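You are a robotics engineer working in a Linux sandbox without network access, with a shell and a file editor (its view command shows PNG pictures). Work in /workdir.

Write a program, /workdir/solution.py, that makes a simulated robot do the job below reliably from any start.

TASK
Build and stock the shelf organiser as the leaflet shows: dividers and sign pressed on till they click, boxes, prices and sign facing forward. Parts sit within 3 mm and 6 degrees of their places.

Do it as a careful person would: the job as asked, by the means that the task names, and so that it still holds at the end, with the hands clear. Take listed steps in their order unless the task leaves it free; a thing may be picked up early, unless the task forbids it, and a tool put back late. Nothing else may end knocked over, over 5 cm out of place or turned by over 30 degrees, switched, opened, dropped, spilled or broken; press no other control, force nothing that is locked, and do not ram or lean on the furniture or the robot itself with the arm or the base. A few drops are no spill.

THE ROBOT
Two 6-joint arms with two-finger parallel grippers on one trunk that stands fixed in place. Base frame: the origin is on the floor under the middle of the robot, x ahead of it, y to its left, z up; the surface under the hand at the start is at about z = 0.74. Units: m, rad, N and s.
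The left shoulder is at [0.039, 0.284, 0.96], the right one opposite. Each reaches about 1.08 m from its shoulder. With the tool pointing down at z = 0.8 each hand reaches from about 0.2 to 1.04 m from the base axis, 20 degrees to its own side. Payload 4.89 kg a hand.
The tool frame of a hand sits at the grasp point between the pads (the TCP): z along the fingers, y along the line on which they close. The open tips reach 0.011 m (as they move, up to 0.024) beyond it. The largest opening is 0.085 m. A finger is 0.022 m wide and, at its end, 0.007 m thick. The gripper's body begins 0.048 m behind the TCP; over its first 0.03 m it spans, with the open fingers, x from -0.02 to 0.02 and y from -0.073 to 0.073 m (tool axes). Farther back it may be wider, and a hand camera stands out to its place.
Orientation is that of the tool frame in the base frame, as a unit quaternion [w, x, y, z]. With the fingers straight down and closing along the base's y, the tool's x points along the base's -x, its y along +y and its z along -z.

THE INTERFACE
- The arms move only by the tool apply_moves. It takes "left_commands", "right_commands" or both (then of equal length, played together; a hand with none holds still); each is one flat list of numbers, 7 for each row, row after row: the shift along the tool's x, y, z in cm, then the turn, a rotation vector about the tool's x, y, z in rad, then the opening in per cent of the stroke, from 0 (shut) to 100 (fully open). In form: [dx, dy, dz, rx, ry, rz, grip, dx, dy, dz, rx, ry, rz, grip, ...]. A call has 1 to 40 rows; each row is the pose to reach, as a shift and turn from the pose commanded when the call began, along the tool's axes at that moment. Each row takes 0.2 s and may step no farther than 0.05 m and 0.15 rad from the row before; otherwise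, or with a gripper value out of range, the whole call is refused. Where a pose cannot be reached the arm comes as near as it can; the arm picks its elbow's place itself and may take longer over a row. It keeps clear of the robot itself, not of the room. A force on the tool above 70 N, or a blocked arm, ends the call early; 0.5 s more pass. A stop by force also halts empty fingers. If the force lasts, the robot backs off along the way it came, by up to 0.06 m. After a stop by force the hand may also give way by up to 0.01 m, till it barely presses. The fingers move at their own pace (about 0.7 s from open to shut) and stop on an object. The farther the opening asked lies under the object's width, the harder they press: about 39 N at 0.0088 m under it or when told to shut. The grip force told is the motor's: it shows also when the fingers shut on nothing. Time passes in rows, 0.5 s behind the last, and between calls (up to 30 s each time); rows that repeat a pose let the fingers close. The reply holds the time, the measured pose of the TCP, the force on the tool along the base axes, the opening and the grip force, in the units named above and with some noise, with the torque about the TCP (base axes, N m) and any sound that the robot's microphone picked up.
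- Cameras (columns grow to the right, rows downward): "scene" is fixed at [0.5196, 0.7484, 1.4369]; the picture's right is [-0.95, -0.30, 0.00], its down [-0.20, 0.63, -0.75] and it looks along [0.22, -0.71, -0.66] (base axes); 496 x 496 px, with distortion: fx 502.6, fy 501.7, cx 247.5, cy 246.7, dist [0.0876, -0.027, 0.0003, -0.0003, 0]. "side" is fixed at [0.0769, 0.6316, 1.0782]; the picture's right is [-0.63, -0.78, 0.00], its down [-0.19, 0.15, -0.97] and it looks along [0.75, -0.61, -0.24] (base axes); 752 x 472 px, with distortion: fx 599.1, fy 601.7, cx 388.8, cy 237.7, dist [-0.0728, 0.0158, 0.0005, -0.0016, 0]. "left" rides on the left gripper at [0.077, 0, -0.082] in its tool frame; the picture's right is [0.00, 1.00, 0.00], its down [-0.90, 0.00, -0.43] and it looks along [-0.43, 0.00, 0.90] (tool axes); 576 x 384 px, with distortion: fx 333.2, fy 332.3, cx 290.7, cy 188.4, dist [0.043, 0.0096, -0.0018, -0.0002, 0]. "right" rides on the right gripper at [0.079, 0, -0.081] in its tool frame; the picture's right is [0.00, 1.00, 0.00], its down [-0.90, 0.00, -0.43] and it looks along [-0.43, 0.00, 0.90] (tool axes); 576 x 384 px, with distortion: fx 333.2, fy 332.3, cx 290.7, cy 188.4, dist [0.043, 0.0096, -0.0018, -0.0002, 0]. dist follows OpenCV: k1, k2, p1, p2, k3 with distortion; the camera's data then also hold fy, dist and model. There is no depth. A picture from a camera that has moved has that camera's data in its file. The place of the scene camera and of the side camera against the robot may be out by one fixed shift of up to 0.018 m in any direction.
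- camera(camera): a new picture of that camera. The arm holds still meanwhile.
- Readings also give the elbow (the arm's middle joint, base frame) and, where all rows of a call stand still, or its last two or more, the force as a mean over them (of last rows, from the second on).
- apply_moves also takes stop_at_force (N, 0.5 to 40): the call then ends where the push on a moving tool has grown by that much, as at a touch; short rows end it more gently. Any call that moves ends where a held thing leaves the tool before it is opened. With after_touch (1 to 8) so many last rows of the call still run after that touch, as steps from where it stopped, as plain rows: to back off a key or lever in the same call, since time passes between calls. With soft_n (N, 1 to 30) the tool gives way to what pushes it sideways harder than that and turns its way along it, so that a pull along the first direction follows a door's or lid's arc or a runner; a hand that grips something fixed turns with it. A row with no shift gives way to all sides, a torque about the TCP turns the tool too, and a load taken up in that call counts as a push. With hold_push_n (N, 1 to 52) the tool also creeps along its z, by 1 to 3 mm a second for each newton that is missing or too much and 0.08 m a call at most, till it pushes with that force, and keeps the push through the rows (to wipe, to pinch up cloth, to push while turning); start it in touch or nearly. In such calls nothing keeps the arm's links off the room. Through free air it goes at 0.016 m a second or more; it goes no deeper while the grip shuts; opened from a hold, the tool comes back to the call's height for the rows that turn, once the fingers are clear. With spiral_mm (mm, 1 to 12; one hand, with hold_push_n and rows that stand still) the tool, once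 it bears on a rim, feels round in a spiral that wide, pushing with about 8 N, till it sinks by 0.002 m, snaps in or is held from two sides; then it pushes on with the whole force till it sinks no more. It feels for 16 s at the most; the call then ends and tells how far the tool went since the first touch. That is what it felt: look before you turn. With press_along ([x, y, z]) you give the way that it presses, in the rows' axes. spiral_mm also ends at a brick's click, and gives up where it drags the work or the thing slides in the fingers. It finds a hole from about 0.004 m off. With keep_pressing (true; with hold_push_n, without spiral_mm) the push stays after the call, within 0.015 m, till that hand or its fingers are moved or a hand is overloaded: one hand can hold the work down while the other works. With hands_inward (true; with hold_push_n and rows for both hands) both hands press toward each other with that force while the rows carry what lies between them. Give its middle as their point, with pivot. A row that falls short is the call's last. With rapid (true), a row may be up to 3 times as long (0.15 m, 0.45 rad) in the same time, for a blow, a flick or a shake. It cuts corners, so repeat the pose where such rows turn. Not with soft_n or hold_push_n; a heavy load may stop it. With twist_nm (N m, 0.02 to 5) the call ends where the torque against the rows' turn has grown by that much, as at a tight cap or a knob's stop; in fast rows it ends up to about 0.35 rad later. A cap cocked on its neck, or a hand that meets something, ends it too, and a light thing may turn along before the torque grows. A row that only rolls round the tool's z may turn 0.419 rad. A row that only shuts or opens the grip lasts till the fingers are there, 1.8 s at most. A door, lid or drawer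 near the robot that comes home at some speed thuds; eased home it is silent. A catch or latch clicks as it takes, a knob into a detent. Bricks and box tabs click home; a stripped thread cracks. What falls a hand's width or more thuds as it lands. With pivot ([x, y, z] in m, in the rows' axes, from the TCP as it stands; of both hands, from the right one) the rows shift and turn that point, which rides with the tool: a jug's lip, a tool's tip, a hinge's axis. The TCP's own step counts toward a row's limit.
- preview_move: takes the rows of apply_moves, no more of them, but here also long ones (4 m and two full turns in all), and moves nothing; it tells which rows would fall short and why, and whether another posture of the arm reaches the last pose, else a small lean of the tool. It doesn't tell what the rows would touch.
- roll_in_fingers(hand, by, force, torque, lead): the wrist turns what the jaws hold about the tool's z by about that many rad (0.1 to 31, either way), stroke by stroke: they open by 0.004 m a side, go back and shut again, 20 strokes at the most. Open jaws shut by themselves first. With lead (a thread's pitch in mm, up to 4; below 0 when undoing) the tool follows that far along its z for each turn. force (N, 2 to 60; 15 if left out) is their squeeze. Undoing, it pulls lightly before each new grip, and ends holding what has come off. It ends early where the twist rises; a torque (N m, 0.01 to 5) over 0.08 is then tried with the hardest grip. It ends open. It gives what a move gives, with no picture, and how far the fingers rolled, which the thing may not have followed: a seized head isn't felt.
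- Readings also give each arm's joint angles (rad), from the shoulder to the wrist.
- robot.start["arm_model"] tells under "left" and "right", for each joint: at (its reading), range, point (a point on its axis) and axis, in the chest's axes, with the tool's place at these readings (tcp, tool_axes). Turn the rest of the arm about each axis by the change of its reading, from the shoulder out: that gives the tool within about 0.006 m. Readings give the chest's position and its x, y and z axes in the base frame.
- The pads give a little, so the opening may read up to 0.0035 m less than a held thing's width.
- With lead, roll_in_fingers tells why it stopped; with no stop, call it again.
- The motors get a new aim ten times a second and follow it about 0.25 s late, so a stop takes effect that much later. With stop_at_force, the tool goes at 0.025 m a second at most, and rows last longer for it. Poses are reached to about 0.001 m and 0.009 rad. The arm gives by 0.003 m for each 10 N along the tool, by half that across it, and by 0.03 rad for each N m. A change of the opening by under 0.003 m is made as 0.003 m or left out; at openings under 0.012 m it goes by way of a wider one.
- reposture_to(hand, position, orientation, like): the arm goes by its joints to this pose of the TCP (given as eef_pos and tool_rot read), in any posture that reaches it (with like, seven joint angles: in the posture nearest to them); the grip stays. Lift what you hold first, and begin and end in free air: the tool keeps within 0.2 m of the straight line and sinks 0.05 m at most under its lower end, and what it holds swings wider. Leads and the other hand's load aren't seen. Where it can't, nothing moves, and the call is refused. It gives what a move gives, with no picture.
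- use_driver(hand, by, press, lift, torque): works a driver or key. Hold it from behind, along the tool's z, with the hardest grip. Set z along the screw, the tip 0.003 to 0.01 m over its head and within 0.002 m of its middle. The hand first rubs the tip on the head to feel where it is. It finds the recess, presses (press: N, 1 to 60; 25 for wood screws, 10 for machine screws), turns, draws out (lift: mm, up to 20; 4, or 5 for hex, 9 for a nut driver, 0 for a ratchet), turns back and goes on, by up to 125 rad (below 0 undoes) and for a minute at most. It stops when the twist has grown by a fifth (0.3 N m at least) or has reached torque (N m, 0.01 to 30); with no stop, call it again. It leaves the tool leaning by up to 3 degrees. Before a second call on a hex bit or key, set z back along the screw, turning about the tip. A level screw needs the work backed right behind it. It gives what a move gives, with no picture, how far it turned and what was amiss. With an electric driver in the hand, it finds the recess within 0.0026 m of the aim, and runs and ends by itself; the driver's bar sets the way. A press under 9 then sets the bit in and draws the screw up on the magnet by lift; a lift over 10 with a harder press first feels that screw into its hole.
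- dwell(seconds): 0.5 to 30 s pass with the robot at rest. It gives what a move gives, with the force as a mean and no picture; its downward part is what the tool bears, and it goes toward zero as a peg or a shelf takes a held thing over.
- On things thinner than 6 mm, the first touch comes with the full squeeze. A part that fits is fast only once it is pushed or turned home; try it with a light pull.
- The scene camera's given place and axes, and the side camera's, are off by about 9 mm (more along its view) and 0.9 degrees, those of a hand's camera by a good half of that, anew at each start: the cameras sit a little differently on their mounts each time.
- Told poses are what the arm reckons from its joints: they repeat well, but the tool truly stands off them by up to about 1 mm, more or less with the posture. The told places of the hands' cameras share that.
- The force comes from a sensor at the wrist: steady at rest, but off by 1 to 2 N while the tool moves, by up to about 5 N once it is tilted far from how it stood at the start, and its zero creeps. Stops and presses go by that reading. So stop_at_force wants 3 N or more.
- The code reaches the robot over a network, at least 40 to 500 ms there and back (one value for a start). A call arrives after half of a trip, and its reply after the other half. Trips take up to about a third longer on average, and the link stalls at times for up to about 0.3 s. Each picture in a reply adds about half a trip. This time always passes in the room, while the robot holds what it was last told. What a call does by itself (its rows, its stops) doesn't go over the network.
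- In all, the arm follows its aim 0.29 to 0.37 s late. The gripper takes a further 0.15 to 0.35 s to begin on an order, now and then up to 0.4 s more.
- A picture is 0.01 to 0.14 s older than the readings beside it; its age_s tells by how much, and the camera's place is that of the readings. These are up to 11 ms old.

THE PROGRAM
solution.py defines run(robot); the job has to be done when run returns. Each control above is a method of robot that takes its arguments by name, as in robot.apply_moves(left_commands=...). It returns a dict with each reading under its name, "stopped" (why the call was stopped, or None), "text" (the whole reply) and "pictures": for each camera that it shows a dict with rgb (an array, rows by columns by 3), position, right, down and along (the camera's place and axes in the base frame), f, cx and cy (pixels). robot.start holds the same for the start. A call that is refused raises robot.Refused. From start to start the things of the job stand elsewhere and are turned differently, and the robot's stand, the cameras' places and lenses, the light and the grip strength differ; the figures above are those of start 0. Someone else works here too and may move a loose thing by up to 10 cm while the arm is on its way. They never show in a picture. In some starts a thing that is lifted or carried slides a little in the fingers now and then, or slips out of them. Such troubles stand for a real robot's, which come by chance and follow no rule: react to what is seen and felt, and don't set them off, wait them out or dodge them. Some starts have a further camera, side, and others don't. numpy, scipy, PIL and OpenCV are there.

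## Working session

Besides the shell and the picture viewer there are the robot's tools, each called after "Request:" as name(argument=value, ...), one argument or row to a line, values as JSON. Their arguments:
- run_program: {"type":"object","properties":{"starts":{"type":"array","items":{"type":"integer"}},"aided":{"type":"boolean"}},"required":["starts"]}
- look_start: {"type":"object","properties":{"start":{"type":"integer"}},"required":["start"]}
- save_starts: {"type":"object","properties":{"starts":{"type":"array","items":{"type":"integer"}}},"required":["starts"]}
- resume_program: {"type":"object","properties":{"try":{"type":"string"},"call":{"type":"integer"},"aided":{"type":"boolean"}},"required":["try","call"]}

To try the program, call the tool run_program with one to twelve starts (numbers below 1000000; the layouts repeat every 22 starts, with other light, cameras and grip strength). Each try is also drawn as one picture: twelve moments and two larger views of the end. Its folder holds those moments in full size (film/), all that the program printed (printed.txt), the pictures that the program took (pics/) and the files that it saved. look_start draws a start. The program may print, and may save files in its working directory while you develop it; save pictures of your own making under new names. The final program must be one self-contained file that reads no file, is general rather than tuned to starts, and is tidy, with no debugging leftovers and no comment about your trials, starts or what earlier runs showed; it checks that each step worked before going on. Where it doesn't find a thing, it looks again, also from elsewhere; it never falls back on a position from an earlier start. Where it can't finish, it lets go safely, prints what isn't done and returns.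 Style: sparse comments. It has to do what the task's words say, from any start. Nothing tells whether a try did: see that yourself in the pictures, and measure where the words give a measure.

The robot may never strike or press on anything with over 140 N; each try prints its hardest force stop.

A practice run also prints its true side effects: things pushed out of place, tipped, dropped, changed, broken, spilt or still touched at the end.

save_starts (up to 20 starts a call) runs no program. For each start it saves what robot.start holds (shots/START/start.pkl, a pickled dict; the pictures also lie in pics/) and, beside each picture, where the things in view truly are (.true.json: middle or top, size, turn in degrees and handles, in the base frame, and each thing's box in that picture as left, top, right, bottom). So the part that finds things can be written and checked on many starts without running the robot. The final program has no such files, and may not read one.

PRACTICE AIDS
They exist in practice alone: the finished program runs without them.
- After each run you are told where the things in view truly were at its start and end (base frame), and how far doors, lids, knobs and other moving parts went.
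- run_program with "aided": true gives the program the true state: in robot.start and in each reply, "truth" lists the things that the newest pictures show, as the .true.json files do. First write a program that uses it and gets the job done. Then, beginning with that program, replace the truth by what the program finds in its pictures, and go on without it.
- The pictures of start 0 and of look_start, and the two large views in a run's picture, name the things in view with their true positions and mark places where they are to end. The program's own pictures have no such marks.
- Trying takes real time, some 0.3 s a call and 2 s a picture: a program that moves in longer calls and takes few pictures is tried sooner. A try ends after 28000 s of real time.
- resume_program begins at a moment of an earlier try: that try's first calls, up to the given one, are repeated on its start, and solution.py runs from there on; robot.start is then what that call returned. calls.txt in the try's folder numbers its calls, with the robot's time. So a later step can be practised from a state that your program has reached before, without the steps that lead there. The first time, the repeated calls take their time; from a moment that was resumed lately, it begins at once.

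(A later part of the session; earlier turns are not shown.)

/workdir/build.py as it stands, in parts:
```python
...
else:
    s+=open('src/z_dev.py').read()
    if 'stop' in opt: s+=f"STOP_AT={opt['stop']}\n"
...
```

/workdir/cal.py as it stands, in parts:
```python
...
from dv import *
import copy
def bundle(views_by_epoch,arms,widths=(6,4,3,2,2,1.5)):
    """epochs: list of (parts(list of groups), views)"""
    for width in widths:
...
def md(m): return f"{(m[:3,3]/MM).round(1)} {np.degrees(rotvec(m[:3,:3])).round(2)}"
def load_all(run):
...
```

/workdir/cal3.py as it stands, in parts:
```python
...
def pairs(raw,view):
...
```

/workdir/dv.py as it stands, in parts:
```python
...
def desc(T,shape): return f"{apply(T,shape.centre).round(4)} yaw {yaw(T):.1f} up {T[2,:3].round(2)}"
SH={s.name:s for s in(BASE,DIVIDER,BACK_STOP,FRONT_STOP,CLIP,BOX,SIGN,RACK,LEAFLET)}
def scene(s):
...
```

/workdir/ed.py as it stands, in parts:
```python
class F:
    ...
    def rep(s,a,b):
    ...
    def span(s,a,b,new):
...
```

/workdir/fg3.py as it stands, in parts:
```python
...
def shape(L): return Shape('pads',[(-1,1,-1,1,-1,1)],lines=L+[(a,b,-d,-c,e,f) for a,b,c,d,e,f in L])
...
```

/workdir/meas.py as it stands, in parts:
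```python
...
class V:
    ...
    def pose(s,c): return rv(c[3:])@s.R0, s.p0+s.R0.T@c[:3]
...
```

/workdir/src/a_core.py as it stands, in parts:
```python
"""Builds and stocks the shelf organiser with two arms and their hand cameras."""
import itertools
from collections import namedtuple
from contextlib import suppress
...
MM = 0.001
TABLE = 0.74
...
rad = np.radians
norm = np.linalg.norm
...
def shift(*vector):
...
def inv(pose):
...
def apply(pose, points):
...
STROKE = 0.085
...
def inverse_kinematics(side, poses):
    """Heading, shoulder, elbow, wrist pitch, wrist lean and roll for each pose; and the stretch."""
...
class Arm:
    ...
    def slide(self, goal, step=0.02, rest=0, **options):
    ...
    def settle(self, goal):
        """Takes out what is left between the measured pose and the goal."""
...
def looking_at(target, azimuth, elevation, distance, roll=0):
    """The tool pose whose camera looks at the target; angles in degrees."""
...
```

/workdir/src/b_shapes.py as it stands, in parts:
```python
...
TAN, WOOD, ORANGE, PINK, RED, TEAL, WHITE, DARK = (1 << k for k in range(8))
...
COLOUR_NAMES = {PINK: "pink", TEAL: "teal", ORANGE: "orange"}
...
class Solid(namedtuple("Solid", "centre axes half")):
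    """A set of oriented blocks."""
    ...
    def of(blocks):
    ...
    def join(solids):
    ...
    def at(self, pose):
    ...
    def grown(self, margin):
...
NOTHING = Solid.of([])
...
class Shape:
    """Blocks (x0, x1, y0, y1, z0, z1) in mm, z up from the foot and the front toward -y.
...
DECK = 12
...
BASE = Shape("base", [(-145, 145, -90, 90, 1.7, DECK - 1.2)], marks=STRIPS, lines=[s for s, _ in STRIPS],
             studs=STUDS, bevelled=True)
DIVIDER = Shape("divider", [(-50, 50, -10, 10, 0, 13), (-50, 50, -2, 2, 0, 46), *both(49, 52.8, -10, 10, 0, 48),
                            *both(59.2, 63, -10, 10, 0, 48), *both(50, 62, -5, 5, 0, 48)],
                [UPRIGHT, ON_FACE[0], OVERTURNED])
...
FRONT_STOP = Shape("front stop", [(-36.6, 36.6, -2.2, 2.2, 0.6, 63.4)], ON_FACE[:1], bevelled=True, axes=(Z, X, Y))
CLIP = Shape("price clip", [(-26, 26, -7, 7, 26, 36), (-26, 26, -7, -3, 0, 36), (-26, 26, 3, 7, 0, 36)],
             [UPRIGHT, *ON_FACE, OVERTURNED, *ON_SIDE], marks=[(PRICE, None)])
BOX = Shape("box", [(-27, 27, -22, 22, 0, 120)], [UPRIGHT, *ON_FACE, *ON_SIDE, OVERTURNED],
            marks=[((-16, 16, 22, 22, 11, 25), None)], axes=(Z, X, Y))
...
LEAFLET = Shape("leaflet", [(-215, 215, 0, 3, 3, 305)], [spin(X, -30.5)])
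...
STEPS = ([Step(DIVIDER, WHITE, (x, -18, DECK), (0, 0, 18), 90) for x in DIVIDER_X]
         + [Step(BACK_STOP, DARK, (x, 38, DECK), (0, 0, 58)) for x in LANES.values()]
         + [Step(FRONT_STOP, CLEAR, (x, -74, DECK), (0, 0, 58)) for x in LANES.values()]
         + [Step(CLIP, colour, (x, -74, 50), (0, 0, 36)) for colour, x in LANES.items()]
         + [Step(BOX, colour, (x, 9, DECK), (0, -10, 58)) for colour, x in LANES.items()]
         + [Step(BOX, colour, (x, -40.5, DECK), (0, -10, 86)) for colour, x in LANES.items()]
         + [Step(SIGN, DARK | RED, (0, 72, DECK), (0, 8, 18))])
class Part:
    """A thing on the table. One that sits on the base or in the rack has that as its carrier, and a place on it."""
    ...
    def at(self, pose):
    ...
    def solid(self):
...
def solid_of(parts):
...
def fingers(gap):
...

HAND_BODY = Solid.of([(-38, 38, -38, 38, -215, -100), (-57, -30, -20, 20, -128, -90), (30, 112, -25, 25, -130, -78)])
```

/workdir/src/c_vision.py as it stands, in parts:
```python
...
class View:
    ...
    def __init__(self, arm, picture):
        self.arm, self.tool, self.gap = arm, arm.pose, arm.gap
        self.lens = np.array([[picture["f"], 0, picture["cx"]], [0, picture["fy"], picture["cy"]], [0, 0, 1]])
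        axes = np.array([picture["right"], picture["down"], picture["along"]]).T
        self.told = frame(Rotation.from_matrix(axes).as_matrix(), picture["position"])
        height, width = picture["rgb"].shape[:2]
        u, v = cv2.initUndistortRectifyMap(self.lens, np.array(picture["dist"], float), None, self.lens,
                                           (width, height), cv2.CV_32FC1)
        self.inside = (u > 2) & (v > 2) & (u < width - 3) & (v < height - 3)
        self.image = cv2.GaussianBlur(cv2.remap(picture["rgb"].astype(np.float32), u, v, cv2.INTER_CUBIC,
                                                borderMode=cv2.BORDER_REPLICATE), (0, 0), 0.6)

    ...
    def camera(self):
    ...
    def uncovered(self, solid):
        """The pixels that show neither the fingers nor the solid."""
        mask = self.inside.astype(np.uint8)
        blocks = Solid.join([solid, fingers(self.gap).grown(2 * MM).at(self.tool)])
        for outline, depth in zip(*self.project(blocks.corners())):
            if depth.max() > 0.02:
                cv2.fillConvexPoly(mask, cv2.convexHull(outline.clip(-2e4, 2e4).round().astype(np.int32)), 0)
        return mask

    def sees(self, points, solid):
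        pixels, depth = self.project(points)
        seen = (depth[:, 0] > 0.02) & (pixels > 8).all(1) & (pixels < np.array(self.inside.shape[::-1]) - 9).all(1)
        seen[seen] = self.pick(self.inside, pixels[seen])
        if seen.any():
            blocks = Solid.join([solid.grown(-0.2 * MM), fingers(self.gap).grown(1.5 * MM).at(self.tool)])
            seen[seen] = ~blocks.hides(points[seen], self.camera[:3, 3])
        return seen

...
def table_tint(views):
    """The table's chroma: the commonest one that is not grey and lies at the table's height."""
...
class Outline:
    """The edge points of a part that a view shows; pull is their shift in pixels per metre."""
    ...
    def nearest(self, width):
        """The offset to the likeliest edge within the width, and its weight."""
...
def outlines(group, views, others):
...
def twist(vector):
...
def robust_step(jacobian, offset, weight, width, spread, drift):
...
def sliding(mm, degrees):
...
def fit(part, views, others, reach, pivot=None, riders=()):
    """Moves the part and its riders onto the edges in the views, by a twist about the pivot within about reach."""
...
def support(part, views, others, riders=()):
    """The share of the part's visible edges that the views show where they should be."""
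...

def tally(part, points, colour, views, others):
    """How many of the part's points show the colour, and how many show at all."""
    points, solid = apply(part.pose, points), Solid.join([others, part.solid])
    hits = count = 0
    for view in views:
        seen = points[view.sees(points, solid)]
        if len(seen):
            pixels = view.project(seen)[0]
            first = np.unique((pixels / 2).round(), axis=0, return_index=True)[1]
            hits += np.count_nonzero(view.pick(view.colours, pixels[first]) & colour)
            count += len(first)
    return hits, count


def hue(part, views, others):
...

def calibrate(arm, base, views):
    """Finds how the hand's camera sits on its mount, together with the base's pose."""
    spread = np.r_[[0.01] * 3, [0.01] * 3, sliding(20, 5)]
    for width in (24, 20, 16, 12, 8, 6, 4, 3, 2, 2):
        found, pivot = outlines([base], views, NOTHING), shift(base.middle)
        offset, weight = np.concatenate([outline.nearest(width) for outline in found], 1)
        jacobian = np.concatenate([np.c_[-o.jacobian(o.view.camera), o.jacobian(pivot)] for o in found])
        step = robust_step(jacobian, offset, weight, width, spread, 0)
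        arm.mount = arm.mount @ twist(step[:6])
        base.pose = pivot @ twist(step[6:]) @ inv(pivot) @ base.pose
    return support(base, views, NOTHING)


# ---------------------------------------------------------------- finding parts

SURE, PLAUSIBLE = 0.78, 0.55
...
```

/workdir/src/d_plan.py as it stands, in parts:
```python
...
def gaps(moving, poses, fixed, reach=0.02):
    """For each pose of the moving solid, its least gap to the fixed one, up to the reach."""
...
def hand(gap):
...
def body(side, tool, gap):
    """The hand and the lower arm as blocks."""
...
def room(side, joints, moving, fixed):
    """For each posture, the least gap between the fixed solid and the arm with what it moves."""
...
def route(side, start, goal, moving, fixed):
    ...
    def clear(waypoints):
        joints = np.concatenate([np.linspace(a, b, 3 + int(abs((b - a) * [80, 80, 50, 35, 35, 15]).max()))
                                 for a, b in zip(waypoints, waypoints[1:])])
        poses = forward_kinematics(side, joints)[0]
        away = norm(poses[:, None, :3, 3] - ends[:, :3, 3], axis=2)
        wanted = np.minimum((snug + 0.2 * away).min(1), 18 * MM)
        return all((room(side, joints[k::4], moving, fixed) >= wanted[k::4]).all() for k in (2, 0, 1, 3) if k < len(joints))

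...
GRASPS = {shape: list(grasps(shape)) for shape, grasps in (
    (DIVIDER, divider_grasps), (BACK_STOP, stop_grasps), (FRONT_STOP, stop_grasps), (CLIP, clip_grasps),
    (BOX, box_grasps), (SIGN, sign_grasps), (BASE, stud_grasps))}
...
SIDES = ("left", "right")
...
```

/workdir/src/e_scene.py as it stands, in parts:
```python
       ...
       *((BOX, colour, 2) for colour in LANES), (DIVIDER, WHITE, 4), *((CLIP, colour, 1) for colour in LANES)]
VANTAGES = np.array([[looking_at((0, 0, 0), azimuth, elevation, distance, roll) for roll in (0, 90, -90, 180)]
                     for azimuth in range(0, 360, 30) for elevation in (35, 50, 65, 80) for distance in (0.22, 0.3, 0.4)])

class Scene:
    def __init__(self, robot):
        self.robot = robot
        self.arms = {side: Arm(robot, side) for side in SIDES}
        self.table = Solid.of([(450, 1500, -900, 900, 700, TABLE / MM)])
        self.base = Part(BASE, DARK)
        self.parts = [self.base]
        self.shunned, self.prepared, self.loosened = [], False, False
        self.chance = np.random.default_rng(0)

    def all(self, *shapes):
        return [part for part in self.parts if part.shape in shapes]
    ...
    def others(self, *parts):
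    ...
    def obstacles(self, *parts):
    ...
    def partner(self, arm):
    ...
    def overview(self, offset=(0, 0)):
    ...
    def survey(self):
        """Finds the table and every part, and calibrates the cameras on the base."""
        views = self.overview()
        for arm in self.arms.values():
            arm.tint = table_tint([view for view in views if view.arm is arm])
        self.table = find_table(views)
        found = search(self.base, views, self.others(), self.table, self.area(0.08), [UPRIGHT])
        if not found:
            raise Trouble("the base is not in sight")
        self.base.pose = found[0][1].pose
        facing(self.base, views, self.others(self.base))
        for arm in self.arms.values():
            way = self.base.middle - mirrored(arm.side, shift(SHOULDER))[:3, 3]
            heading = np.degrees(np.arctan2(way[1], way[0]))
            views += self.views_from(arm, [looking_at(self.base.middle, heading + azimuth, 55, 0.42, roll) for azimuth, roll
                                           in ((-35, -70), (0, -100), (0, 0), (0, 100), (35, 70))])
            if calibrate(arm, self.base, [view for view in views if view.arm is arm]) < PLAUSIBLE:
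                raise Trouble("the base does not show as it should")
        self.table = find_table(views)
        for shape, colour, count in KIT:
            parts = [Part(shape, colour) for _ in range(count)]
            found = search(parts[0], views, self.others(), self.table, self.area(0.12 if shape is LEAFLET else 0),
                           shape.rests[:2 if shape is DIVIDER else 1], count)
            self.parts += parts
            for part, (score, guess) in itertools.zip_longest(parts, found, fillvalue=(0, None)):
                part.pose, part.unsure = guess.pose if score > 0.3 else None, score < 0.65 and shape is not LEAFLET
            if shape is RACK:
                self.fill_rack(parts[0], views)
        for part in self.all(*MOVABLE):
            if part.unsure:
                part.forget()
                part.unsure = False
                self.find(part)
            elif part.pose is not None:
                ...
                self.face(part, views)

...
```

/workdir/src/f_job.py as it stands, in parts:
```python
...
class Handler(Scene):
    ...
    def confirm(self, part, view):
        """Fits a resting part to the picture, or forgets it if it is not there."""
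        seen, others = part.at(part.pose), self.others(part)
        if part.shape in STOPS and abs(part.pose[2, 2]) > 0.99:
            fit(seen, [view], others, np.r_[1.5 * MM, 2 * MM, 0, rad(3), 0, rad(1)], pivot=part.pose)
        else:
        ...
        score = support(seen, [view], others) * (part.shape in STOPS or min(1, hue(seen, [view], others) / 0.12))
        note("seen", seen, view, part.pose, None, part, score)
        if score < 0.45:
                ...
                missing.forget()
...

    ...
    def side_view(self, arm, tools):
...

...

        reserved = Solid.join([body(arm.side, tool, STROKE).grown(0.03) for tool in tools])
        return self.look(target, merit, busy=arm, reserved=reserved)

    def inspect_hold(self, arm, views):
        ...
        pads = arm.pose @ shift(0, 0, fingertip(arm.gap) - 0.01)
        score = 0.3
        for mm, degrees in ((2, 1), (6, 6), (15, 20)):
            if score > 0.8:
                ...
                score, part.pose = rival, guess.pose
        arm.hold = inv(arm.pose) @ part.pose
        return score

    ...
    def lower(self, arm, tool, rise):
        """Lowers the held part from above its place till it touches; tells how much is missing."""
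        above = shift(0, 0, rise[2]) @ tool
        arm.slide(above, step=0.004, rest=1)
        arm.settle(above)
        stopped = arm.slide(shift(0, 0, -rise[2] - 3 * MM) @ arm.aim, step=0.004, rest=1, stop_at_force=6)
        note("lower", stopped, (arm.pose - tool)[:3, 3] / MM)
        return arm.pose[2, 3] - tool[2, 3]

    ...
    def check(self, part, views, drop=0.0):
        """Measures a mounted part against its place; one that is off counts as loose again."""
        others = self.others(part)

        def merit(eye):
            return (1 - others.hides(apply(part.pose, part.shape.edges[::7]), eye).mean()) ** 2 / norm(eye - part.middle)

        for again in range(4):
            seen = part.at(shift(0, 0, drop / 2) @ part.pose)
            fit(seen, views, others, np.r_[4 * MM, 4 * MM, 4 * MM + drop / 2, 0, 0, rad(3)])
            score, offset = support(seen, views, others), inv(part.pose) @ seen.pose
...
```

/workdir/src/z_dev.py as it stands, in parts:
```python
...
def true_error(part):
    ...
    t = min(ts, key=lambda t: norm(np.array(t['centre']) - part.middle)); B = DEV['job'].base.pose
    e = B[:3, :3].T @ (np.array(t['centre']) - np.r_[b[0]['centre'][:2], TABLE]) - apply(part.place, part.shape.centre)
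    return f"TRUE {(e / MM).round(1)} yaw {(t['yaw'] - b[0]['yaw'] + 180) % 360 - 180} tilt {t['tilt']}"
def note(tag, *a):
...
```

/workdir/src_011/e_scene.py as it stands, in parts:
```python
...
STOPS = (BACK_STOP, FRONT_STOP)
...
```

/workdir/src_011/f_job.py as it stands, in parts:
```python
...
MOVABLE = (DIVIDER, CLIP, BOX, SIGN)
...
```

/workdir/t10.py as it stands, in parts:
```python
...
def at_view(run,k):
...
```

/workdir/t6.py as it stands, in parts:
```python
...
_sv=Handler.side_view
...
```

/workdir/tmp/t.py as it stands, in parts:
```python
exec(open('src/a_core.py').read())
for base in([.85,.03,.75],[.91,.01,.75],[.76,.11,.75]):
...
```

```bash
cd /workdir && cp -r src src_013 && python3 - <<'E'
from ed import F
with F('src/a_core.py') as f:
    f.rep("import itertools\n","import copy\nimport itertools\n")
with F('src/b_shapes.py') as f:
    f.rep('''HAND_BODY = Solid.of(''','''PAD_EDGES = [(11, 11, 49, 49, -24, 6), (11, 11, 43.95, 43.95, -24, 6), (-11, -11, 42.55, 42.55, -8, 7),
             (-8, 8, 42.55, 42.55, 10.9, 10.9), (11, 11, 44.5, 49, -26.5, -26.5), (11, 11, 43.5, 48.5, 7.3, 7.3)]
OPEN_PADS = Shape("pads", [(0,) * 6], lines=PAD_EDGES + [(x0, x1, -y1, -y0, *z) for x0, x1, y0, y1, *z in PAD_EDGES])
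HAND_BODY = Solid.of(''')
with F('src/c_vision.py') as f:
    f.rep("self.arm, self.tool, self.gap = arm, arm.pose, arm.gap","self.arm, self.tool, self.fingers = arm, arm.pose, fingers(arm.gap).at(arm.pose)")
    f.rep("fingers(self.gap).grown(2 * MM).at(self.tool)","self.fingers.grown(2 * MM)")
    f.rep("fingers(self.gap).grown(1.5 * MM).at(self.tool)","self.fingers.grown(1.5 * MM)")
    f.span("def calibrate(","# ---------------------------------------------------------------- finding parts",'''def pad_view(views):
    """What stands still in one camera's views: its open finger pads. Sets the camera's place by them."""
    still = copy.copy(views[0])
    still.image, still.fingers = np.median([view.image for view in views], 0), NOTHING
    guesses = [Part(OPEN_PADS, DARK, shift(depth * MM * still.told[:3, 2]) @ still.tool) for depth in range(-24, 25, 6)]
    for pads in guesses:
        fit(pads, [still], NOTHING, np.array([12 * MM, 12 * MM, 4 * MM, 0, 0, 0]), still.told)
        fit(pads, [still], NOTHING, np.array([2 * MM, 2 * MM, 2 * MM, 0, 0, rad(1.5)]), still.told)
    pads = max(guesses, key=lambda guess: support(guess, [still], NOTHING))
    if support(pads, [still], NOTHING) < 0.5:
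        return None
    still.arm.mount = inv(still.told) @ still.tool @ inv(pads.pose) @ still.camera
    return still


def calibrate(arms, parts, views, stills, others, widths):
    """Finds how the cameras sit on their mounts, together with the poses of the parts on the table."""
    spread = np.r_[np.full(6 * len(arms), 0.01), np.tile(sliding(20, 5), len(parts))]
    for width in widths:
        pivots, cover = [shift(part.middle) for part in parts], Solid.join([others, solid_of(parts)])
        found = [(k, outline) for k, part in enumerate(parts) for outline in outlines([part], views, cover)]
        found += [(None, Outline(Part(OPEN_PADS, DARK, still.tool), still, NOTHING)) for still in stills]
        rows = []
        for k, outline in found:
            jacobian = np.zeros((len(outline), len(arms) + len(parts), 6))
            jacobian[:, arms.index(outline.view.arm)] = -outline.jacobian(outline.view.camera)
            if k is None:
                offset, weight = np.array(outline.nearest(min(width, 4))) * [[1], [30]]
            else:
                offset, weight = outline.nearest(width)
                jacobian[:, len(arms) + k] = outline.jacobian(pivots[k])
            rows.append((jacobian.reshape(len(outline), -1), offset, weight))
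        steps = robust_step(*map(np.concatenate, zip(*rows)), width, spread, 0).reshape(-1, 6)
        for arm, step in zip(arms, steps):
            arm.mount = arm.mount @ twist(step)
        for part, pivot, step in zip(parts, pivots, steps[len(arms):]):
            part.pose = pivot @ twist(step) @ inv(pivot) @ part.pose


''')
E
grep -n "self.gap\|view.gap" src/c_vision.py src/e_scene.py src/f_job.py; cat ed.py | head -20
cat > cal4.py <<'E'
from cal3 import *
def get():
    for s in range(11):
        arms,V,P,tb=scene(s); yield f'009_{s}',arms,V,P,None
    for run in('011_start11','011_start14','011_start16','013_start12','013_start13','013_start15','013_start17'):
        raw,sv,arms,view=load_all(run); yield run,arms,[view(k) for k in range(22)],[Part(SH[n],c,p) for n,c,p,_ in sv['parts'] if p is not None],(raw,view)
for name,arms,V,P,rv in get():
    if len(sys.argv)>1 and sys.argv[1] not in name: continue
    old={s:a.mount for s,a in arms.items()}; A=[arms[s] for s in SIDES]; t=time.time()
    for a in A: a.mount=np.eye(4)
    stills=[pad_view([v for v in V[:12] if v.arm is a]) for a in A]; t=time.time()-t
    m1=[a.mount for a in A]
    calibrate(A,P[:1],V,stills,NOTHING,(12,8,6,4,3,2)); m2=[a.mount for a in A]
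    G=[p for p in P if p.shape in(BASE,BOX,DIVIDER)]
    calibrate(A,G,V,stills,solid_of([p for p in P if p not in G]),(4,3,2,1.5))
    sup=[support(p,V,solid_of([q for q in P if q is not p])) for p in G]
    print(name,f'{t:.1f}s',*[md(inv(a.mount)@m) for a,m in zip(A,m2)],f'sup base {sup[0]:.2f} mean {np.mean(sup):.2f} min {min(sup):.2f}',[round(float(support(Part(OPEN_PADS,DARK,s.tool),[s],NOTHING)),2) for s in stills])
    if rv and '013' in name: d=pairs(*rv); print('   pairs',d.mean(0).round(1),d.std(0).round(1))
E
python3 cal4.py | cut -c1-200
```

```text
class F:
    def __init__(s,p): s.p='/workdir/'+p; s.t=open(s.p).read()
    def rep(s,a,b):
        assert s.t.count(a)==1,(s.t.count(a),a); s.t=s.t.replace(a,b); return s
    def span(s,a,b,new):
        i=s.t.index(a); j=len(s.t) if b is None else s.t.index(b,i+1); s.t=s.t[:i]+new+s.t[j:]; return s
    def __enter__(s): return s
    def __exit__(s,e,*a):
        if e is None: open(s.p,'w').write(s.t)
009_0 1.3s [ 0. -0. -0.] [-0.01 -0.01  0.01] [-0.1 -0.1  0.1] [-0.03  0.01 -0.08] sup base 0.97 mean 0.90 min 0.84 [0.89, 0.9]
009_1 0.5s [-0.1 -0.1  0.3] [ 0.03  0.03 -0.08] [ 0.   0.  -0.1] [ 0.01 -0.02  0.01] sup base 0.92 mean 0.86 min 0.81 [0.87, 0.89]
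009_2 0.4s [ 0.  0. -0.] [0.02 0.01 0.03] [ 0.2 -0.2  0.5] [0.02 0.   0.2 ] sup base 0.94 mean 0.87 min 0.82 [0.91, 0.79]
009_3 0.4s [ 0. -0.  0.] [-0.02  0.    0.05] [ 0. -0.  0.] [-0.02 -0.    0.01] sup base 0.99 mean 0.89 min 0.83 [0.91, 0.87]
009_4 1.1s [-0. -0.  0.] [-0.    0.01 -0.01] [-0.1 -0.1  0.1] [-0.05  0.   -0.12] sup base 0.92 mean 0.87 min 0.77 [0.91, 0.89]
009_5 0.4s [-0.1 -0.1  0.1] [-0.05  0.05 -0.03] [-0.2 -0.1 -0. ] [-0.07  0.04 -0.12] sup base 0.88 mean 0.86 min 0.79 [0.9, 0.9]
009_6 0.4s [-0.1 -0.   0. ] [-0.01  0.03 -0.01] [ 0.1 -0.   0.1] [-0.01 -0.03  0.03] sup base 0.96 mean 0.90 min 0.81 [0.91, 0.89]
009_7 0.7s [-0.2 -0.1  0.2] [ 0.    0.04 -0.09] [-0.  -0.   0.1] [-0.    0.02  0.01] sup base 0.99 mean 0.89 min 0.85 [0.89, 0.91]
009_8 0.6s [-0.1 -0.1  0.1] [-0.03  0.04 -0.06] [-0.  -0.1  0.1] [-0.03 -0.01 -0.03] sup base 0.96 mean 0.89 min 0.82 [0.91, 0.88]
009_9 0.6s [ 0.   0.  -0.1] [-0.01  0.05  0.12] [-0.  -0.1  0.1] [-0.04 -0.   -0.03] sup base 0.95 mean 0.86 min 0.78 [0.88, 0.89]
009_10 0.4s [ 0.1 -0.2  0.2] [-0.04  0.    0.08] [ 0.1 -0.   0. ] [-0.01  0.    0.06] sup base 0.99 mean 0.92 min 0.87 [0.88, 0.9]
011_start11 1.2s [-0.  -0.1  0. ] [-0.04  0.02  0.02] [-0.1 -0.1  0. ] [-0.06  0.05  0.02] sup base 0.93 mean 0.88 min 0.80 [0.9, 0.91]
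011_start14 0.6s [-0.2 -0.1  0.2] [-0.06  0.05 -0.06] [-0.1 -0.2  0. ] [-0.1   0.05 -0.04] sup base 0.85 mean 0.84 min 0.76 [0.91, 0.91]
011_start16 0.6s [-0.1 -0.1  0.2] [-0.03  0.02 -0.06] [-0. -0.  0.] [-0.02  0.   -0.01] sup base 0.99 mean 0.91 min 0.84 [0.88, 0.9]
013_start12 0.4s [ 0.1 -0.1  0.2] [-0.03 -0.02  0.07] [ 0.  -0.1  0.2] [-0.04  0.01  0.05] sup base 0.97 mean 0.87 min 0.81 [0.9, 0.91]
   pairs [-0.3 -1.1  0.5] [0.6 0.8 0.5]
013_start13 0.8s [-0.1 -0.1  0.1] [-0.04  0.04 -0.03] [-0. -0. -0.] [-0.01  0.02  0.02] sup base 0.91 mean 0.85 min 0.78 [0.9, 0.9]
   pairs [-0.3 -1.2 -0.4] [0.6 1.  0.3]
013_start15 0.4s [-0.1 -0.1  0.1] [-0.03  0.04 -0.01] [ 0. -0. -0.] [-0.03  0.02  0.07] sup base 0.87 mean 0.84 min 0.70 [0.91, 0.9]
   pairs [-1.2 -0.6 -1. ] [0.6 0.8 0.5]
013_start17 0.6s [-0.2 -0.4  0.2] [-0.26  0.09 -0.09] [-0.1 -0.1  0. ] [-0.08  0.05 -0.05] sup base 0.74 mean 0.78 min 0.68 [0.9, 0.91]
   pairs [-2.  -0.5 -1.5] [0.8 0.6 0.5]
```

```bash
cd /workdir && cat > cal5.py <<'E'
from cal import *
def errors(raw,view,shapes=(BOX,CLIP)):
    out=[]
    for k in range(len(raw)-1):
        fs=[[f for f in raw[j].get('fits',[]) if f[0]=='done'] for j in(k,k+1)]
        if not(fs[0] and fs[1]) or raw[k]['side']==raw[k+1]['side'] or SH[fs[0][0][1]] not in shapes or fs[0][0][3] is not fs[1][0][3] and not np.allclose(fs[0][0][3],fs[1][0][3]) or len(fs[0])>3: continue
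        st=raw[k+1]['state']; P=[Part(SH[n],c,p) for n,c,p,_ in st['parts']]; ref=fs[0][0][4]
        i=min((i for i,p in enumerate(P) if p.shape.name==fs[0][0][1] and p.colour==fs[0][0][2] and p.pose is not None),key=lambda i:norm(P[i].pose[:3,3]-ref[:3,3])); part=P[i]; place=st['parts'][i][3]
        if place is None: continue
        idx=[0]+[i for i,(p,m) in enumerate(zip(P,st['more'])) if m[0]==0 and p.shape is DIVIDER]
        o=solid_of([p for i,p in enumerate(P) if i not in idx and p.pose is not None]); vs=[]
        for j in (k,k+1):
            b,*rd=[P[i].at(P[i].pose) for i in idx]; v=view(j); fit(b,[v],o,np.array([6*MM,6*MM,1.5*MM,0,0,rad(1.5)]),shift(part.middle),rd)
            v.told=P[0].pose@inv(b.pose)@v.told; vs.append(v)
        seen=part.at(P[0].pose@place); oo=solid_of([p for p in P if p is not part and p.pose is not None])
        fit(seen,vs,oo,np.r_[4*MM,4*MM,4*MM,0,0,rad(3)])
        T=raw[k]['truth']+raw[k+1]['truth']; ts=[t for t in T if part.shape.name in t['name'] and COLOUR_NAMES[part.colour] in t['name']]; b=[t for t in T if 'base' in t['name']]
        if not ts or not b: continue
        t=min(ts,key=lambda t:norm(np.array(t['centre'])-part.middle)); B=P[0].pose
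        e=B[:3,:3].T@(np.array(t['centre'])-np.r_[b[0]['centre'][:2],TABLE]); s=apply(inv(B),seen.middle)
        out.append(np.r_[(s-e)/MM,support(seen,vs,oo),part.shape is BOX])
    return np.array(out)
if __name__=='__main__':
  R={}
  for run in sys.argv[1:]:
    raw,sv,arms,view=load_all(run); V=[view(k) for k in range(22)]; A=[arms[s] for s in SIDES]
    base=lambda:Part(BASE,DARK,sv['parts'][0][2])
    R.setdefault('old',[]).append(errors(raw,view))
    for a in A: a.mount=np.eye(4)
    stills=[pad_view([v for v in V[:12] if v.arm is a]) for a in A]
    for a,s in zip(A,stills): calibrate([a],[base()],[v for v in V if v.arm is a],[s],NOTHING,(12,8,6,4,3,2))
    print(run,*[md(a.mount) for a in A]); R.setdefault('sep',[]).append(errors(raw,view))
    calibrate(A,[base()],V,stills,NOTHING,(6,4,3,2)); print(run,*[md(a.mount) for a in A]); R.setdefault('joint',[]).append(errors(raw,view))
  for k,v in R.items():
    v=np.concatenate(v)
    for b in(0,1): w=v[v[:,4]==b]; print(k,b,len(w),w[:,:4].mean(0).round(2),w[:,:3].std(0).round(2))
E
python3 cal5.py 013_start17 013_start15 013_start13 013_start12 | cut -c1-200
```

```text
013_start17 [4.5 2.5 9.2] [-0.44  0.26  0.11] [ 1.1 -0.6  7.1] [-0.26  0.09  0.55]
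013_start17 [4.2 2.1 9.4] [-0.71  0.37  0.06] [ 1.1 -0.5  7.1] [-0.24  0.09  0.55]
013_start15 [ 1.6  2.9 -5.1] [ 0.05  0.18 -0.13] [ 7.  -2.1  7.7] [-0.03 -0.28 -0.25]
013_start15 [ 1.5  2.8 -5. ] [-0.    0.23 -0.15] [ 7.1 -1.9  7.6] [ 0.11 -0.31 -0.24]
013_start13 [-1.4  3.8  4.4] [-0.08 -0.28  0.21] [-0.1 -0.1 -5.9] [-0.02  0.01 -0.21]
013_start13 [-1.6  3.8  4.5] [-0.1  -0.16  0.16] [ 0.1  0.  -5.9] [ 0.05 -0.08 -0.2 ]
013_start12 [  2.1  -4.6 -15.3] [-0.23 -0.09 -0.02] [-5.2  0.1 -2.1] [-0.31 -0.04 -0.25]
013_start12 [  1.9  -4.6 -15.3] [-0.25 -0.04 -0.03] [-5.1  0.1 -2.1] [-0.27 -0.08 -0.25]
old 0 12 [-0.09  0.3  -0.46  0.92] [0.43 0.29 0.16]
old 1 26 [-0.07  0.4  -0.57  0.87] [0.5  0.28 0.23]
sep 0 12 [-0.08  0.39 -0.6   0.92] [0.5  0.33 0.22]
sep 1 26 [-0.01  0.47 -0.8   0.88] [0.49 0.38 0.26]
joint 0 12 [-0.11  0.39 -0.57  0.92] [0.46 0.34 0.18]
joint 1 26 [-0.02  0.48 -0.77  0.88] [0.48 0.35 0.25]
```

```bash
cd /workdir && python3 - <<'E'
from ed import F
with F('src/c_vision.py') as f:
    f.span("def pad_view(","# ---------------------------------------------------------------- finding parts",'''def pad_view(arm, views):
    """Sets the camera's place by the open finger pads, which stand still in its views; gives that picture."""
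    still = copy.copy(views[0])
    still.image, still.fingers = np.median([view.image for view in views], 0), NOTHING
    guesses = [Part(OPEN_PADS, DARK, shift(depth * MM * still.told[:3, 2]) @ still.tool) for depth in range(-30, 31, 6)]
    for pads in guesses:
        fit(pads, [still], NOTHING, np.array([14 * MM, 14 * MM, 4 * MM, 0, 0, 0]), still.told)
        fit(pads, [still], NOTHING, np.array([2 * MM, 2 * MM, 2 * MM, 0, 0, rad(1.5)]), still.told)
    pads = max(guesses, key=lambda guess: support(guess, [still], NOTHING))
    if support(pads, [still], NOTHING) < 0.6:
        return []
    arm.mount = inv(still.told) @ still.tool @ inv(pads.pose) @ still.camera
    return [still]


def calibrate(arm, base, views, stills):
    """Finds how the hand's camera sits on its mount, together with the base's pose."""
    spread = np.r_[[0.01] * 6, sliding(20, 5)]
    for width in (20, 16, 12, 8, 6, 4, 3, 2, 2):
        pivot = shift(base.middle)
        rows = [(np.c_[-far.jacobian(far.view.camera), far.jacobian(pivot)], *far.nearest(width))
                for far in outlines([base], views, NOTHING)]
        for still in stills:
            pads = Outline(Part(OPEN_PADS, DARK, still.tool), still, NOTHING)
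            offset, weight = pads.nearest(4)
            rows.append((np.c_[-pads.jacobian(still.camera), np.zeros((len(pads), 6))], offset, 30 * weight))
        step = robust_step(*map(np.concatenate, zip(*rows)), width, spread, 0)
        arm.mount = arm.mount @ twist(step[:6])
        base.pose = pivot @ twist(step[6:]) @ inv(pivot) @ base.pose
    return support(base, views, NOTHING)


''')
with F('src/e_scene.py') as f:
    f.rep('''        views = self.overview()
        for arm in self.arms.values():
            arm.tint = table_tint([view for view in views if view.arm is arm])
''','''        views, stills = self.overview(), {}
        for arm in self.arms.values():
            own = [view for view in views if view.arm is arm]
            stills[arm], arm.tint = pad_view(arm, own), table_tint(own)
''')
    f.rep("[view for view in views if view.arm is arm]) < PLAUSIBLE","[view for view in views if view.arm is arm], stills[arm]) < PLAUSIBLE")
    f.rep('''"""Finds the table and every part, and calibrates the cameras on the base."""''','''"""Finds the table and every part, and calibrates the cameras on the fingers and the base."""''')
with F('src/b_shapes.py') as f:
    f.rep("(x, 9, DECK)","(x, 9.5, DECK)"); f.rep("(x, -40.5, DECK)","(x, -40, DECK)")
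with F('src/z_dev.py') as f:
    f.rep("- apply(part.place, part.shape.centre)","- apply(part.place, part.shape.centre) + 0.5 * MM * Y * (part.shape is BOX)")
E
cat > t11.py <<'E'
from t10 import *
import t6
job,arm=at_view('013_start13',140); part=min(job.all(BOX),key=lambda p:norm(p.middle-arm.pose[:3,3])); arm.held=part; arm.hold=inv(arm.pose)@part.pose; arm.gap=.0532
print(arm.side,desc(part.pose,BOX),job.partner(arm).aim[:3,3])
goal=shift(0,0,.015)@job.base.pose@STEPS[15].place; print(desc(goal,BOX))
tool=goal@inv(arm.hold); j,s=inverse_kinematics(arm.side,tool); print(j,s,arm.joints)
moving=Solid.join([hand(arm.gap),BOX.solid.at(arm.hold)]); o=job.partner(arm); fixed=Solid.join([job.obstacles(part),body(o.side,o.pose,o.gap).grown(.02)])
print(room(arm.side,np.linspace(arm.joints,j,6),moving,fixed)*1000)
print([(str(p),gaps(moving,arm.pose[None],p.solid)*1000) for p in job.parts if p is not part and p.pose is not None and gaps(moving,arm.pose[None],p.solid)<.01])
E
python3 t11.py; sed -n 628,640p runs/013_start13/calls.txt | cut -c1-200
```

```text
right [0.7729 0.0618 0.8723] yaw 93.6 up [0.   0.01 1.  ] [0.55 0.6  1.1 ]
[0.7737 0.0587 0.8272] yaw 93.8 up [-0. -0.  1.]
[-0.4347  1.0227  0.7151 -0.0047  0.0042  0.3716] 0.7654180807171064 [-0.437   1.0114  0.6197 -0.      0.      0.3784]
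[3.199  3.7548 3.2914 3.9631 4.4148 4.3   ]
[('back stop', array([3.199]))]
628 1353.3 s apply_moves
629 1354.5 s apply_moves
630 1354.7 s camera
631 1355.8 s apply_moves
632 1358.6 s apply_moves
633 1360.2 s apply_moves
634 1362.6 s apply_moves
635 1364.6 s apply_moves
636 1364.8 s camera
637 1366.0 s apply_moves
638 1371.2 s apply_moves
639 1372.8 s apply_moves
640 1374.5 s apply_moves
```

```bash
cd /workdir && cat runs/013_*/log.txt | grep '\] seen' | awk '{print $NF}' | sort -n | awk '{a[NR]=$1} END{for(i=1;i<=24;i++)printf "%s ",a[i]; print "... n",NR,"median",a[int(NR/2)]}'; for r in 12 13 15 17; do grep -B1 '\] seen.* 0\.[0-6][0-9] $' runs/013_start$r/log.txt | grep -v '^--' | cut -c1-110 | sed "s/^/$r /"; done
```

```text
0.31 0.43 0.44 0.46 0.48 0.51 0.53 0.54 0.54 0.56 0.56 0.60 0.62 0.63 0.63 0.63 0.63 0.64 0.65 0.65 0.67 0.67 0.68 0.68 ... n 164 median 0.86
12 [251 549s] leg back stop [0.681 0.238 0.786] [('r', 'y5', [-0.3, -0.0, 1.0], [0.85, -0.11], 0.0)]
12 [255 560s] seen v58 [-0.1  3.1 -0.1][-3.3 -0.   0.2] 0.65 
12 [408 903s] leg pink box [ 1.003 -0.057  0.8  ] [('r', 'x54', [-0.0, -0.5, 0.9], [0.85, 0.06], 0.0)]
12 [412 920s] seen v93 [-1.3  0.4 -0. ][ 0.  -0.   0.3] 0.68 
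13 [91 207s] seen v30 [ 0.5 -0.  -1.5][0.  0.1 0. ] 0.93 
13 [95 219s] seen v31 [ 0.8 -0.4  0. ][-0.   0.   0.1] 0.69 
13 [122 289s] pull [-40. -40.   0.] [] right
13 [126 304s] seen v38 [ 3.4 -1.2  0. ][-0.   0.   0.1] 0.60 
13 [206 471s] down force [-1.4 -0.4  0.9]
13 [209 474s] seen v53 [-1.6 -2.1  0. ][ 0.   0.  -2.3] 0.69 
13 [433 933s] leg front stop [0.676 0.317 0.776] [('l', 'y5', [-0.0, -0.0, 1.0], [0.86, 0.06], 0.0)]
13 [438 947s] seen v97 [-0.1  0.1 -0. ][ 0.2 -0.   0.3] 0.68 
13 [744 1596s] leg sign [ 0.875 -0.349  0.83 ] [('r', 'y4', [-0.0, -0.0, 1.0], [0.72, -0.03], 0.0)]
13 [747 1604s] seen v165 [ 1.  -2.9  0. ][ 0.  -0.  -0.6] 0.65 
15 [135 332s] leg divider [1.032 0.257 0.75 ] [('l', 'x14', [-0.0, 0.9, -0.5], [0.71, 0.53], 0.0)]
15 [139 342s] seen v41 [-0.6  0.  -1.4][-0. -0. -0.] 0.68 
15 [272 591s] leg back stop [0.744 0.332 0.786] [('l', 'y5', [-0.0, -0.0, 1.0], [0.88, 0.16], 0.0)]
15 [276 600s] seen v65 [ 0.   0.8 -0. ][ 0.6  0.  -0.2] 0.46 
15 [385]   ?? clear front stop [0.791, 0.442, 0.755] -102.0 tilt 112 known
15 [385 850s] seen v85 [-0.  -0.1 -0. ][ 0.2 -0.  -0.1] 0.43 
15 [401 890s] leg front stop [0.71  0.44  0.776] [('l', 'y5', [-0.5, -0.0, 0.9], [0.76, 0.17], 0.0)]
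15 [404 901s] seen v92 [ 0.2 -0.2 -0. ][-0.8  0.  -0.1] 0.69 
15 [532 1170s] leg orange price clip [0.661 0.073 0.758] [('r', 'x52', [-0.0, 0.3, 1.0], [0.65, -0.15], 0.0)]
15 [536 1181s] seen v121 [-1.1  1.3 -0. ][0.  0.  0.1] 0.63 
15 [544 1198s] down force [ 1.7 -0.1 -2.9]
15 [547 1201s] seen v123 [ 1.7 -0.  -0. ][-0.  -0.  -0.2] 0.64 
15 [569 1246s] leg pink box [0.696 0.21  0.802] [('l', 'x54', [-0.0, -0.0, 1.0], [0.85, 0.16], 0.0)]
15 [573 1259s] seen v129 [ 1.4  1.4 -0. ][ 0.   0.  -1.7] 0.63 
15 [635 1380s] leg pink box [ 0.656 -0.011  0.8  ] [('r', 'x54', [-0.0, -0.5, 0.9], [0.8, 0.17], 0.0)]
15 [639 1392s] seen v144 [ 2.   0.6 -0. ][-0.   0.  -0.4] 0.51 
15 [703 1520s] leg sign [ 1.015 -0.202  0.83 ] [('r', 'y4', [0.7, -0.0, 0.7], [0.9, 0.07], 0.0)]
15 [707 1532s] seen v159 [-3.9 -1.1  0. ][ 0. -0. -0.] 0.31 
17 [136 483s] seen v49 [ 0.2  0.3 -0. ][-0.   0.  -0.1] 0.89 
17 [139 488s] seen v50 [-3.8 -1.9  0. ][-0.   0.   0.1] 0.63 
17 [154 523s] pull [-60.  20.   0.] [] left
17 [157 530s] seen v54 [-0.  -0.9  0. ][-0.  0. -0.] 0.69 
17 [172 564s] pull [-40.  -0.   0.] [] left
17 [175 572s] seen v58 [-0.2  1.4  0. ][ 0.  0. -0.] 0.69 
17 [210 670s] down force [ 0.6  0.1 -1.5]
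17 [213 673s] seen v67 [-0.2  6.  -0. ][-0.  0.  1.] 0.44 
17 [282 849s] leg divider [1.063 0.588 0.75 ] [('l', 'x14', [-0.0, 0.9, -0.5], [0.89, 0.63], 0.0)]
17 [286 863s] seen v80 [-1.1 -0.  -2.3][ 0.  -0.2  0. ] 0.63 
17 [294 880s] down force [ 2.  -0.  -0.2]
17 [297 884s] seen v82 [-0.8 -0.  -2.8][-0.  -0.7  0. ] 0.62 
17 [309 913s] down force [-0.2 -0.8 -1. ]
17 [312 917s] seen v85 [ 0.6  0.1 -0. ][-0.  -0.   2.3] 0.53 
17 [395 1111s] leg back stop [0.799 0.399 0.787] [('l', 'y5', [-0.0, -0.0, 1.0], [0.78, 0.16], 0.0)]
17 [399 1124s] seen v100 [ 0.5  0.5 -0. ][ 2.   0.  -0.4] 0.54 
17 [417 1160s] leg back stop [0.754 0.399 0.787] [('l', 'y5', [-0.0, -0.0, 1.0], [0.87, 0.14], 0.0)]
17 [421 1173s] seen v105 [-0.2  0.9 -0. ][-0.7 -0.  -0.7] 0.56 
17 [439 1210s] leg front stop [0.709 0.503 0.776] [('l', 'y5', [-0.0, -0.0, 1.0], [0.68, 0.07], 0.0)]
17 [443 1223s] seen v110 [-0.1 -0.5 -0. ][ 0.1 -0.  -0.7] 0.48 
17 [516 1386s] leg pink price clip [ 0.649 -0.019  0.758] [('l', 'y14', [-0.0, -0.0, 1.0], [0.68, 0.07], 0.0)]
17 [520 1399s] seen v127 [-1.3 -1.1  0.1][0.  0.1 0.8] 0.56 
17 [607 1590s] leg teal box [ 0.736 -0.124  0.801] [('l', 'x54', [-0.0, -0.0, 1.0], [0.78, 0.13], 0.0)]
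17 [611 1603s] seen v147 [ 0.7  1.9 -0. ][-0.  -0.  -0.4] 0.67 
17 [655 1704s] leg orange box [0.865 0.108 0.813] [('l', 'y44', [-0.5, -0.0, 0.9], [0.86, 0.11], 0.0)]
17 [659 1714s] seen v158 [-6.8 -1.2 -0. ][ 0.   0.  -0.1] 0.54 
17 [667 1730s] down force [ 0.4  0.  -1.4]
17 [670 1734s] seen v160 [-2.4  1.4 -0. ][ 0.   0.  -0.2] 0.67 
```

```bash
cd /workdir && python3 sv.py 013_start15 '[65,144,159]' 3 0.8 '(40,0,540,384)' && cp tmp/a.png tmp/b.png && python3 sv.py 013_start17 '[85,110,127,67,100,158]' 3 0.8 '(40,0,540,384)' && python3 -c "
import cv2,numpy as np
cv2.imwrite('/workdir/tmp/a.png',np.vstack([cv2.imread('/workdir/tmp/b.png'),cv2.imread('/workdir/tmp/a.png')]))"
```

```text
(no output)
```

View /workdir/tmp/a.png

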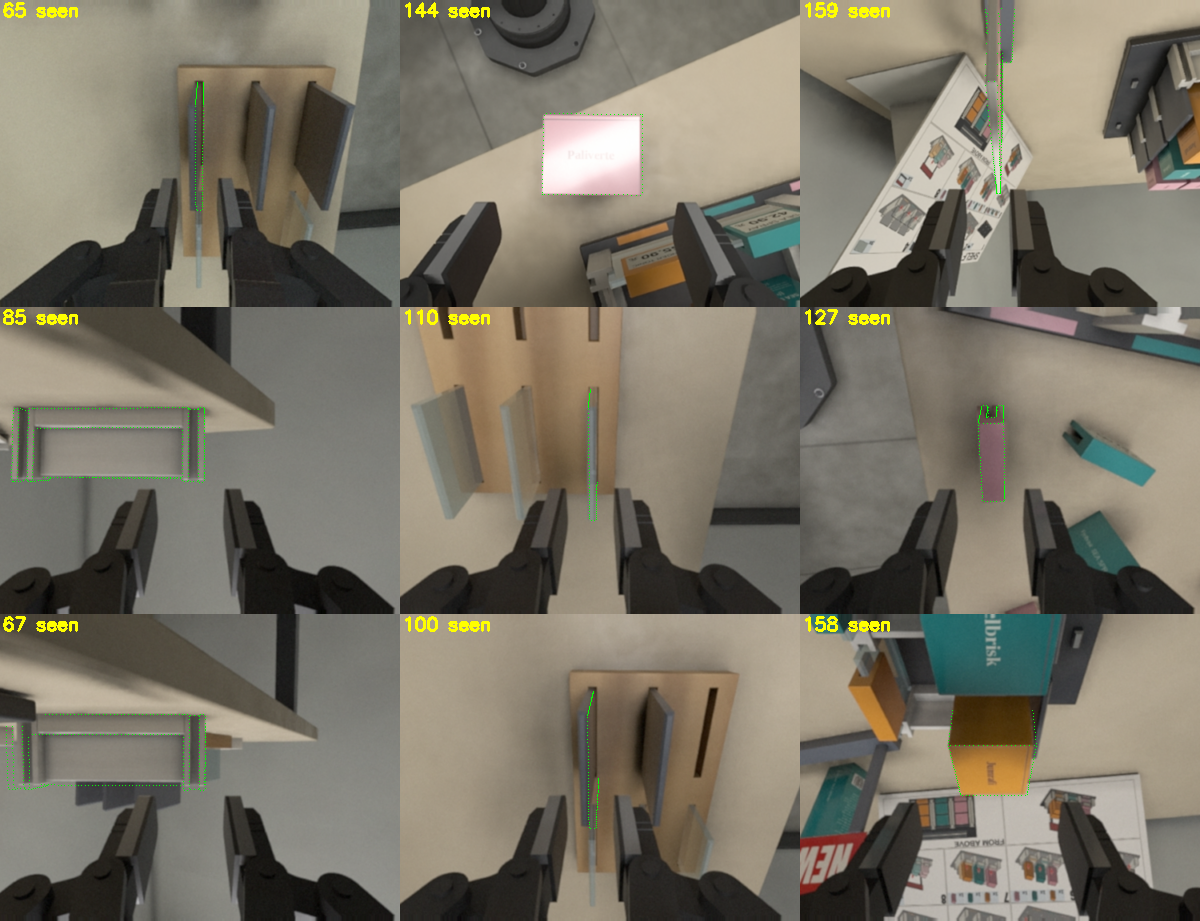

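```bash
cd /workdir && python3 - <<'E'
from ed import F
with F('src/c_vision.py') as f:
    f.rep('''def tally(part,''','''def best_fit(part, views, others, reaches, pivot=None):
    """Fits a copy of the part within ever wider reaches, of which a wider one has to do clearly better."""
    score, best = -1.0, None
    for reach in reaches:
        guess = part.at(part.pose)
        fit(guess, views, others, reach, pivot)
        rival = support(guess, views, others)
        if rival > score + 0.05:
            score, best = rival, guess
        if score > 0.8:
            break
    return score, best


def tally(part,''')
with F('src/d_plan.py') as f:
    f.rep("away = norm(poses[:, None, :3, 3] - ends[:, :3, 3], axis=2)","away = norm((poses[:, None, :3, 3] - ends[:, :3, 3]) * (1, 1, 0.1), axis=2)")
with F('src/e_scene.py') as f:
    f.span("VANTAGES = ","\n\n\nclass Scene",'''VANTAGES = np.array([[looking_at((0, 0, 0), azimuth, elevation, distance, roll) for roll in range(0, 360, 45)]
                     for azimuth in range(0, 360, 20) for elevation in (30, 45, 62, 80)
                     for distance in (0.22, 0.3, 0.42)])''')
    f.rep('''        for part in self.all(*MOVABLE):
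            if part.unsure:''','''        self.parts = [part for part in self.parts if part.shape is not LEAFLET or part.pose is not None]
        for part in self.all(*MOVABLE):
            if part.unsure:''')
with F('src/f_job.py') as f:
    f.span("        seen, others = part.at(part.pose), self.others(part)\n        if part.shape in STOPS and abs","        note(\"seen\"",'''        others = self.others(part)
        if part.shape in STOPS and abs(part.pose[2, 2]) > 0.99:
            reaches = [np.r_[1.5 * MM, mm * MM, 0, rad([3, 0, 1.5])] for mm in (2, 6)]
            score, seen = best_fit(part, [view], others, reaches, part.pose)
        else:
            score, seen = best_fit(part, [view], others, [sliding(3, 3), sliding(9, 7)])
            score *= part.shape in STOPS or min(1, hue(seen, [view], others) / 0.12)
''')
    f.rep("body(arm.side, tool, STROKE).grown(0.03) for tool in tools","body(arm.side, tool, arm.grasp.opening).grown(0.02) for tool in tools")
    f.span("        score = 0.3\n        for mm, degrees in ((2, 1)","        arm.hold = inv(arm.pose) @ part.pose",'''        reaches = [np.r_[mm * MM, 2 * MM, mm * MM, rad([0.5, degrees, 0.5])] for mm, degrees in ((2, 1), (6, 6), (15, 20))]
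        score, seen = best_fit(part.at(arm.pose @ arm.hold), views, others, reaches, pads)
        note("hold", seen, views, arm.pose @ arm.hold, arm.pose, part, score)
        if score > 0.35:
            part.pose = seen.pose
''')
    f.span("        above = shift(0, 0, rise[2]) @ tool\n","        note(\"lower\"",'''        above, close = shift(0, 0, rise[2]) @ tool, shift(0, 0, 5 * MM) @ tool
        arm.slide(above, step=0.004, rest=1)
        arm.settle(above)
        stopped = None
        if arm.held.shape in (BOX, CLIP):
            stopped = arm.slide(close @ inv(above) @ arm.aim, step=0.004, rest=1, stop_at_force=6)
            if not stopped:
                arm.settle(close)
        if not stopped:
            arm.slide(shift(0, 0, tool[2, 3] - arm.pose[2, 3] - 3 * MM) @ arm.aim, step=0.004, rest=1, stop_at_force=6)
''')
E
cat > t11.py <<'E'
from t10 import *
import t6
for run,k,sh in(('013_start15',81,FRONT_STOP),):
    job,arm=at_view(run,k); part=min(job.all(sh),key=lambda p:norm(p.middle-arm.pose[:3,3])); arm.held=part; arm.hold=inv(arm.pose)@part.pose; arm.gap=.005; arm.grasp=GRASPS[sh][0]
    tool=shift(0,0,-.058)@arm.pose; tools=[arm.pose,tool,tool@shift(0,0,-.06)]
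    t=time.time(); v=t6._sv(job,arm,tools); print(run,v and v.camera[:3,3]-part.middle,time.time()-t)
E
python3 t11.py; python3 t6.py '[4,15]' | cut -c1-330
```

```text
013_start15 [-0.2786 -0.2338  0.159 ] 7.745089530944824
4 cpu 26 sim 949 D30.0/42 PULL[-60.  80.][] find D1.3/4 di:l60 di:l0 di:l0 di:l60 di:l45 di:l0 di:l0 di:l60 di:l0 ba:l15 ba:l0 ba:l0 fr:l0 fr:l0 fr:l30 pr:r15 pr:l15 pr:r15 bo:r0 pr:l15 bo:l30 bo:l0 bo:l15 bo:r0 bo:l15 bo:r30 bo:r0 si:r45
15 cpu 30 sim 1000 D30.0/38 PULL[-40. -20.][] find D1.7/4 bo:l45 di:l60 di:l0 di:l30 di:l60 di:l0 di:l60 di:l15 di:l60 di:l0 di:l0 ba:l0 ba:l15 ba:l15 fr:l30 fr:l0 fr:l30 pr:r15 pr:r30 pr:l0 pr:r15 pr:l45 bo:l0 bo:r15 bo:r0 bo:r30 bo:r15 bo:r0 si:r45
```

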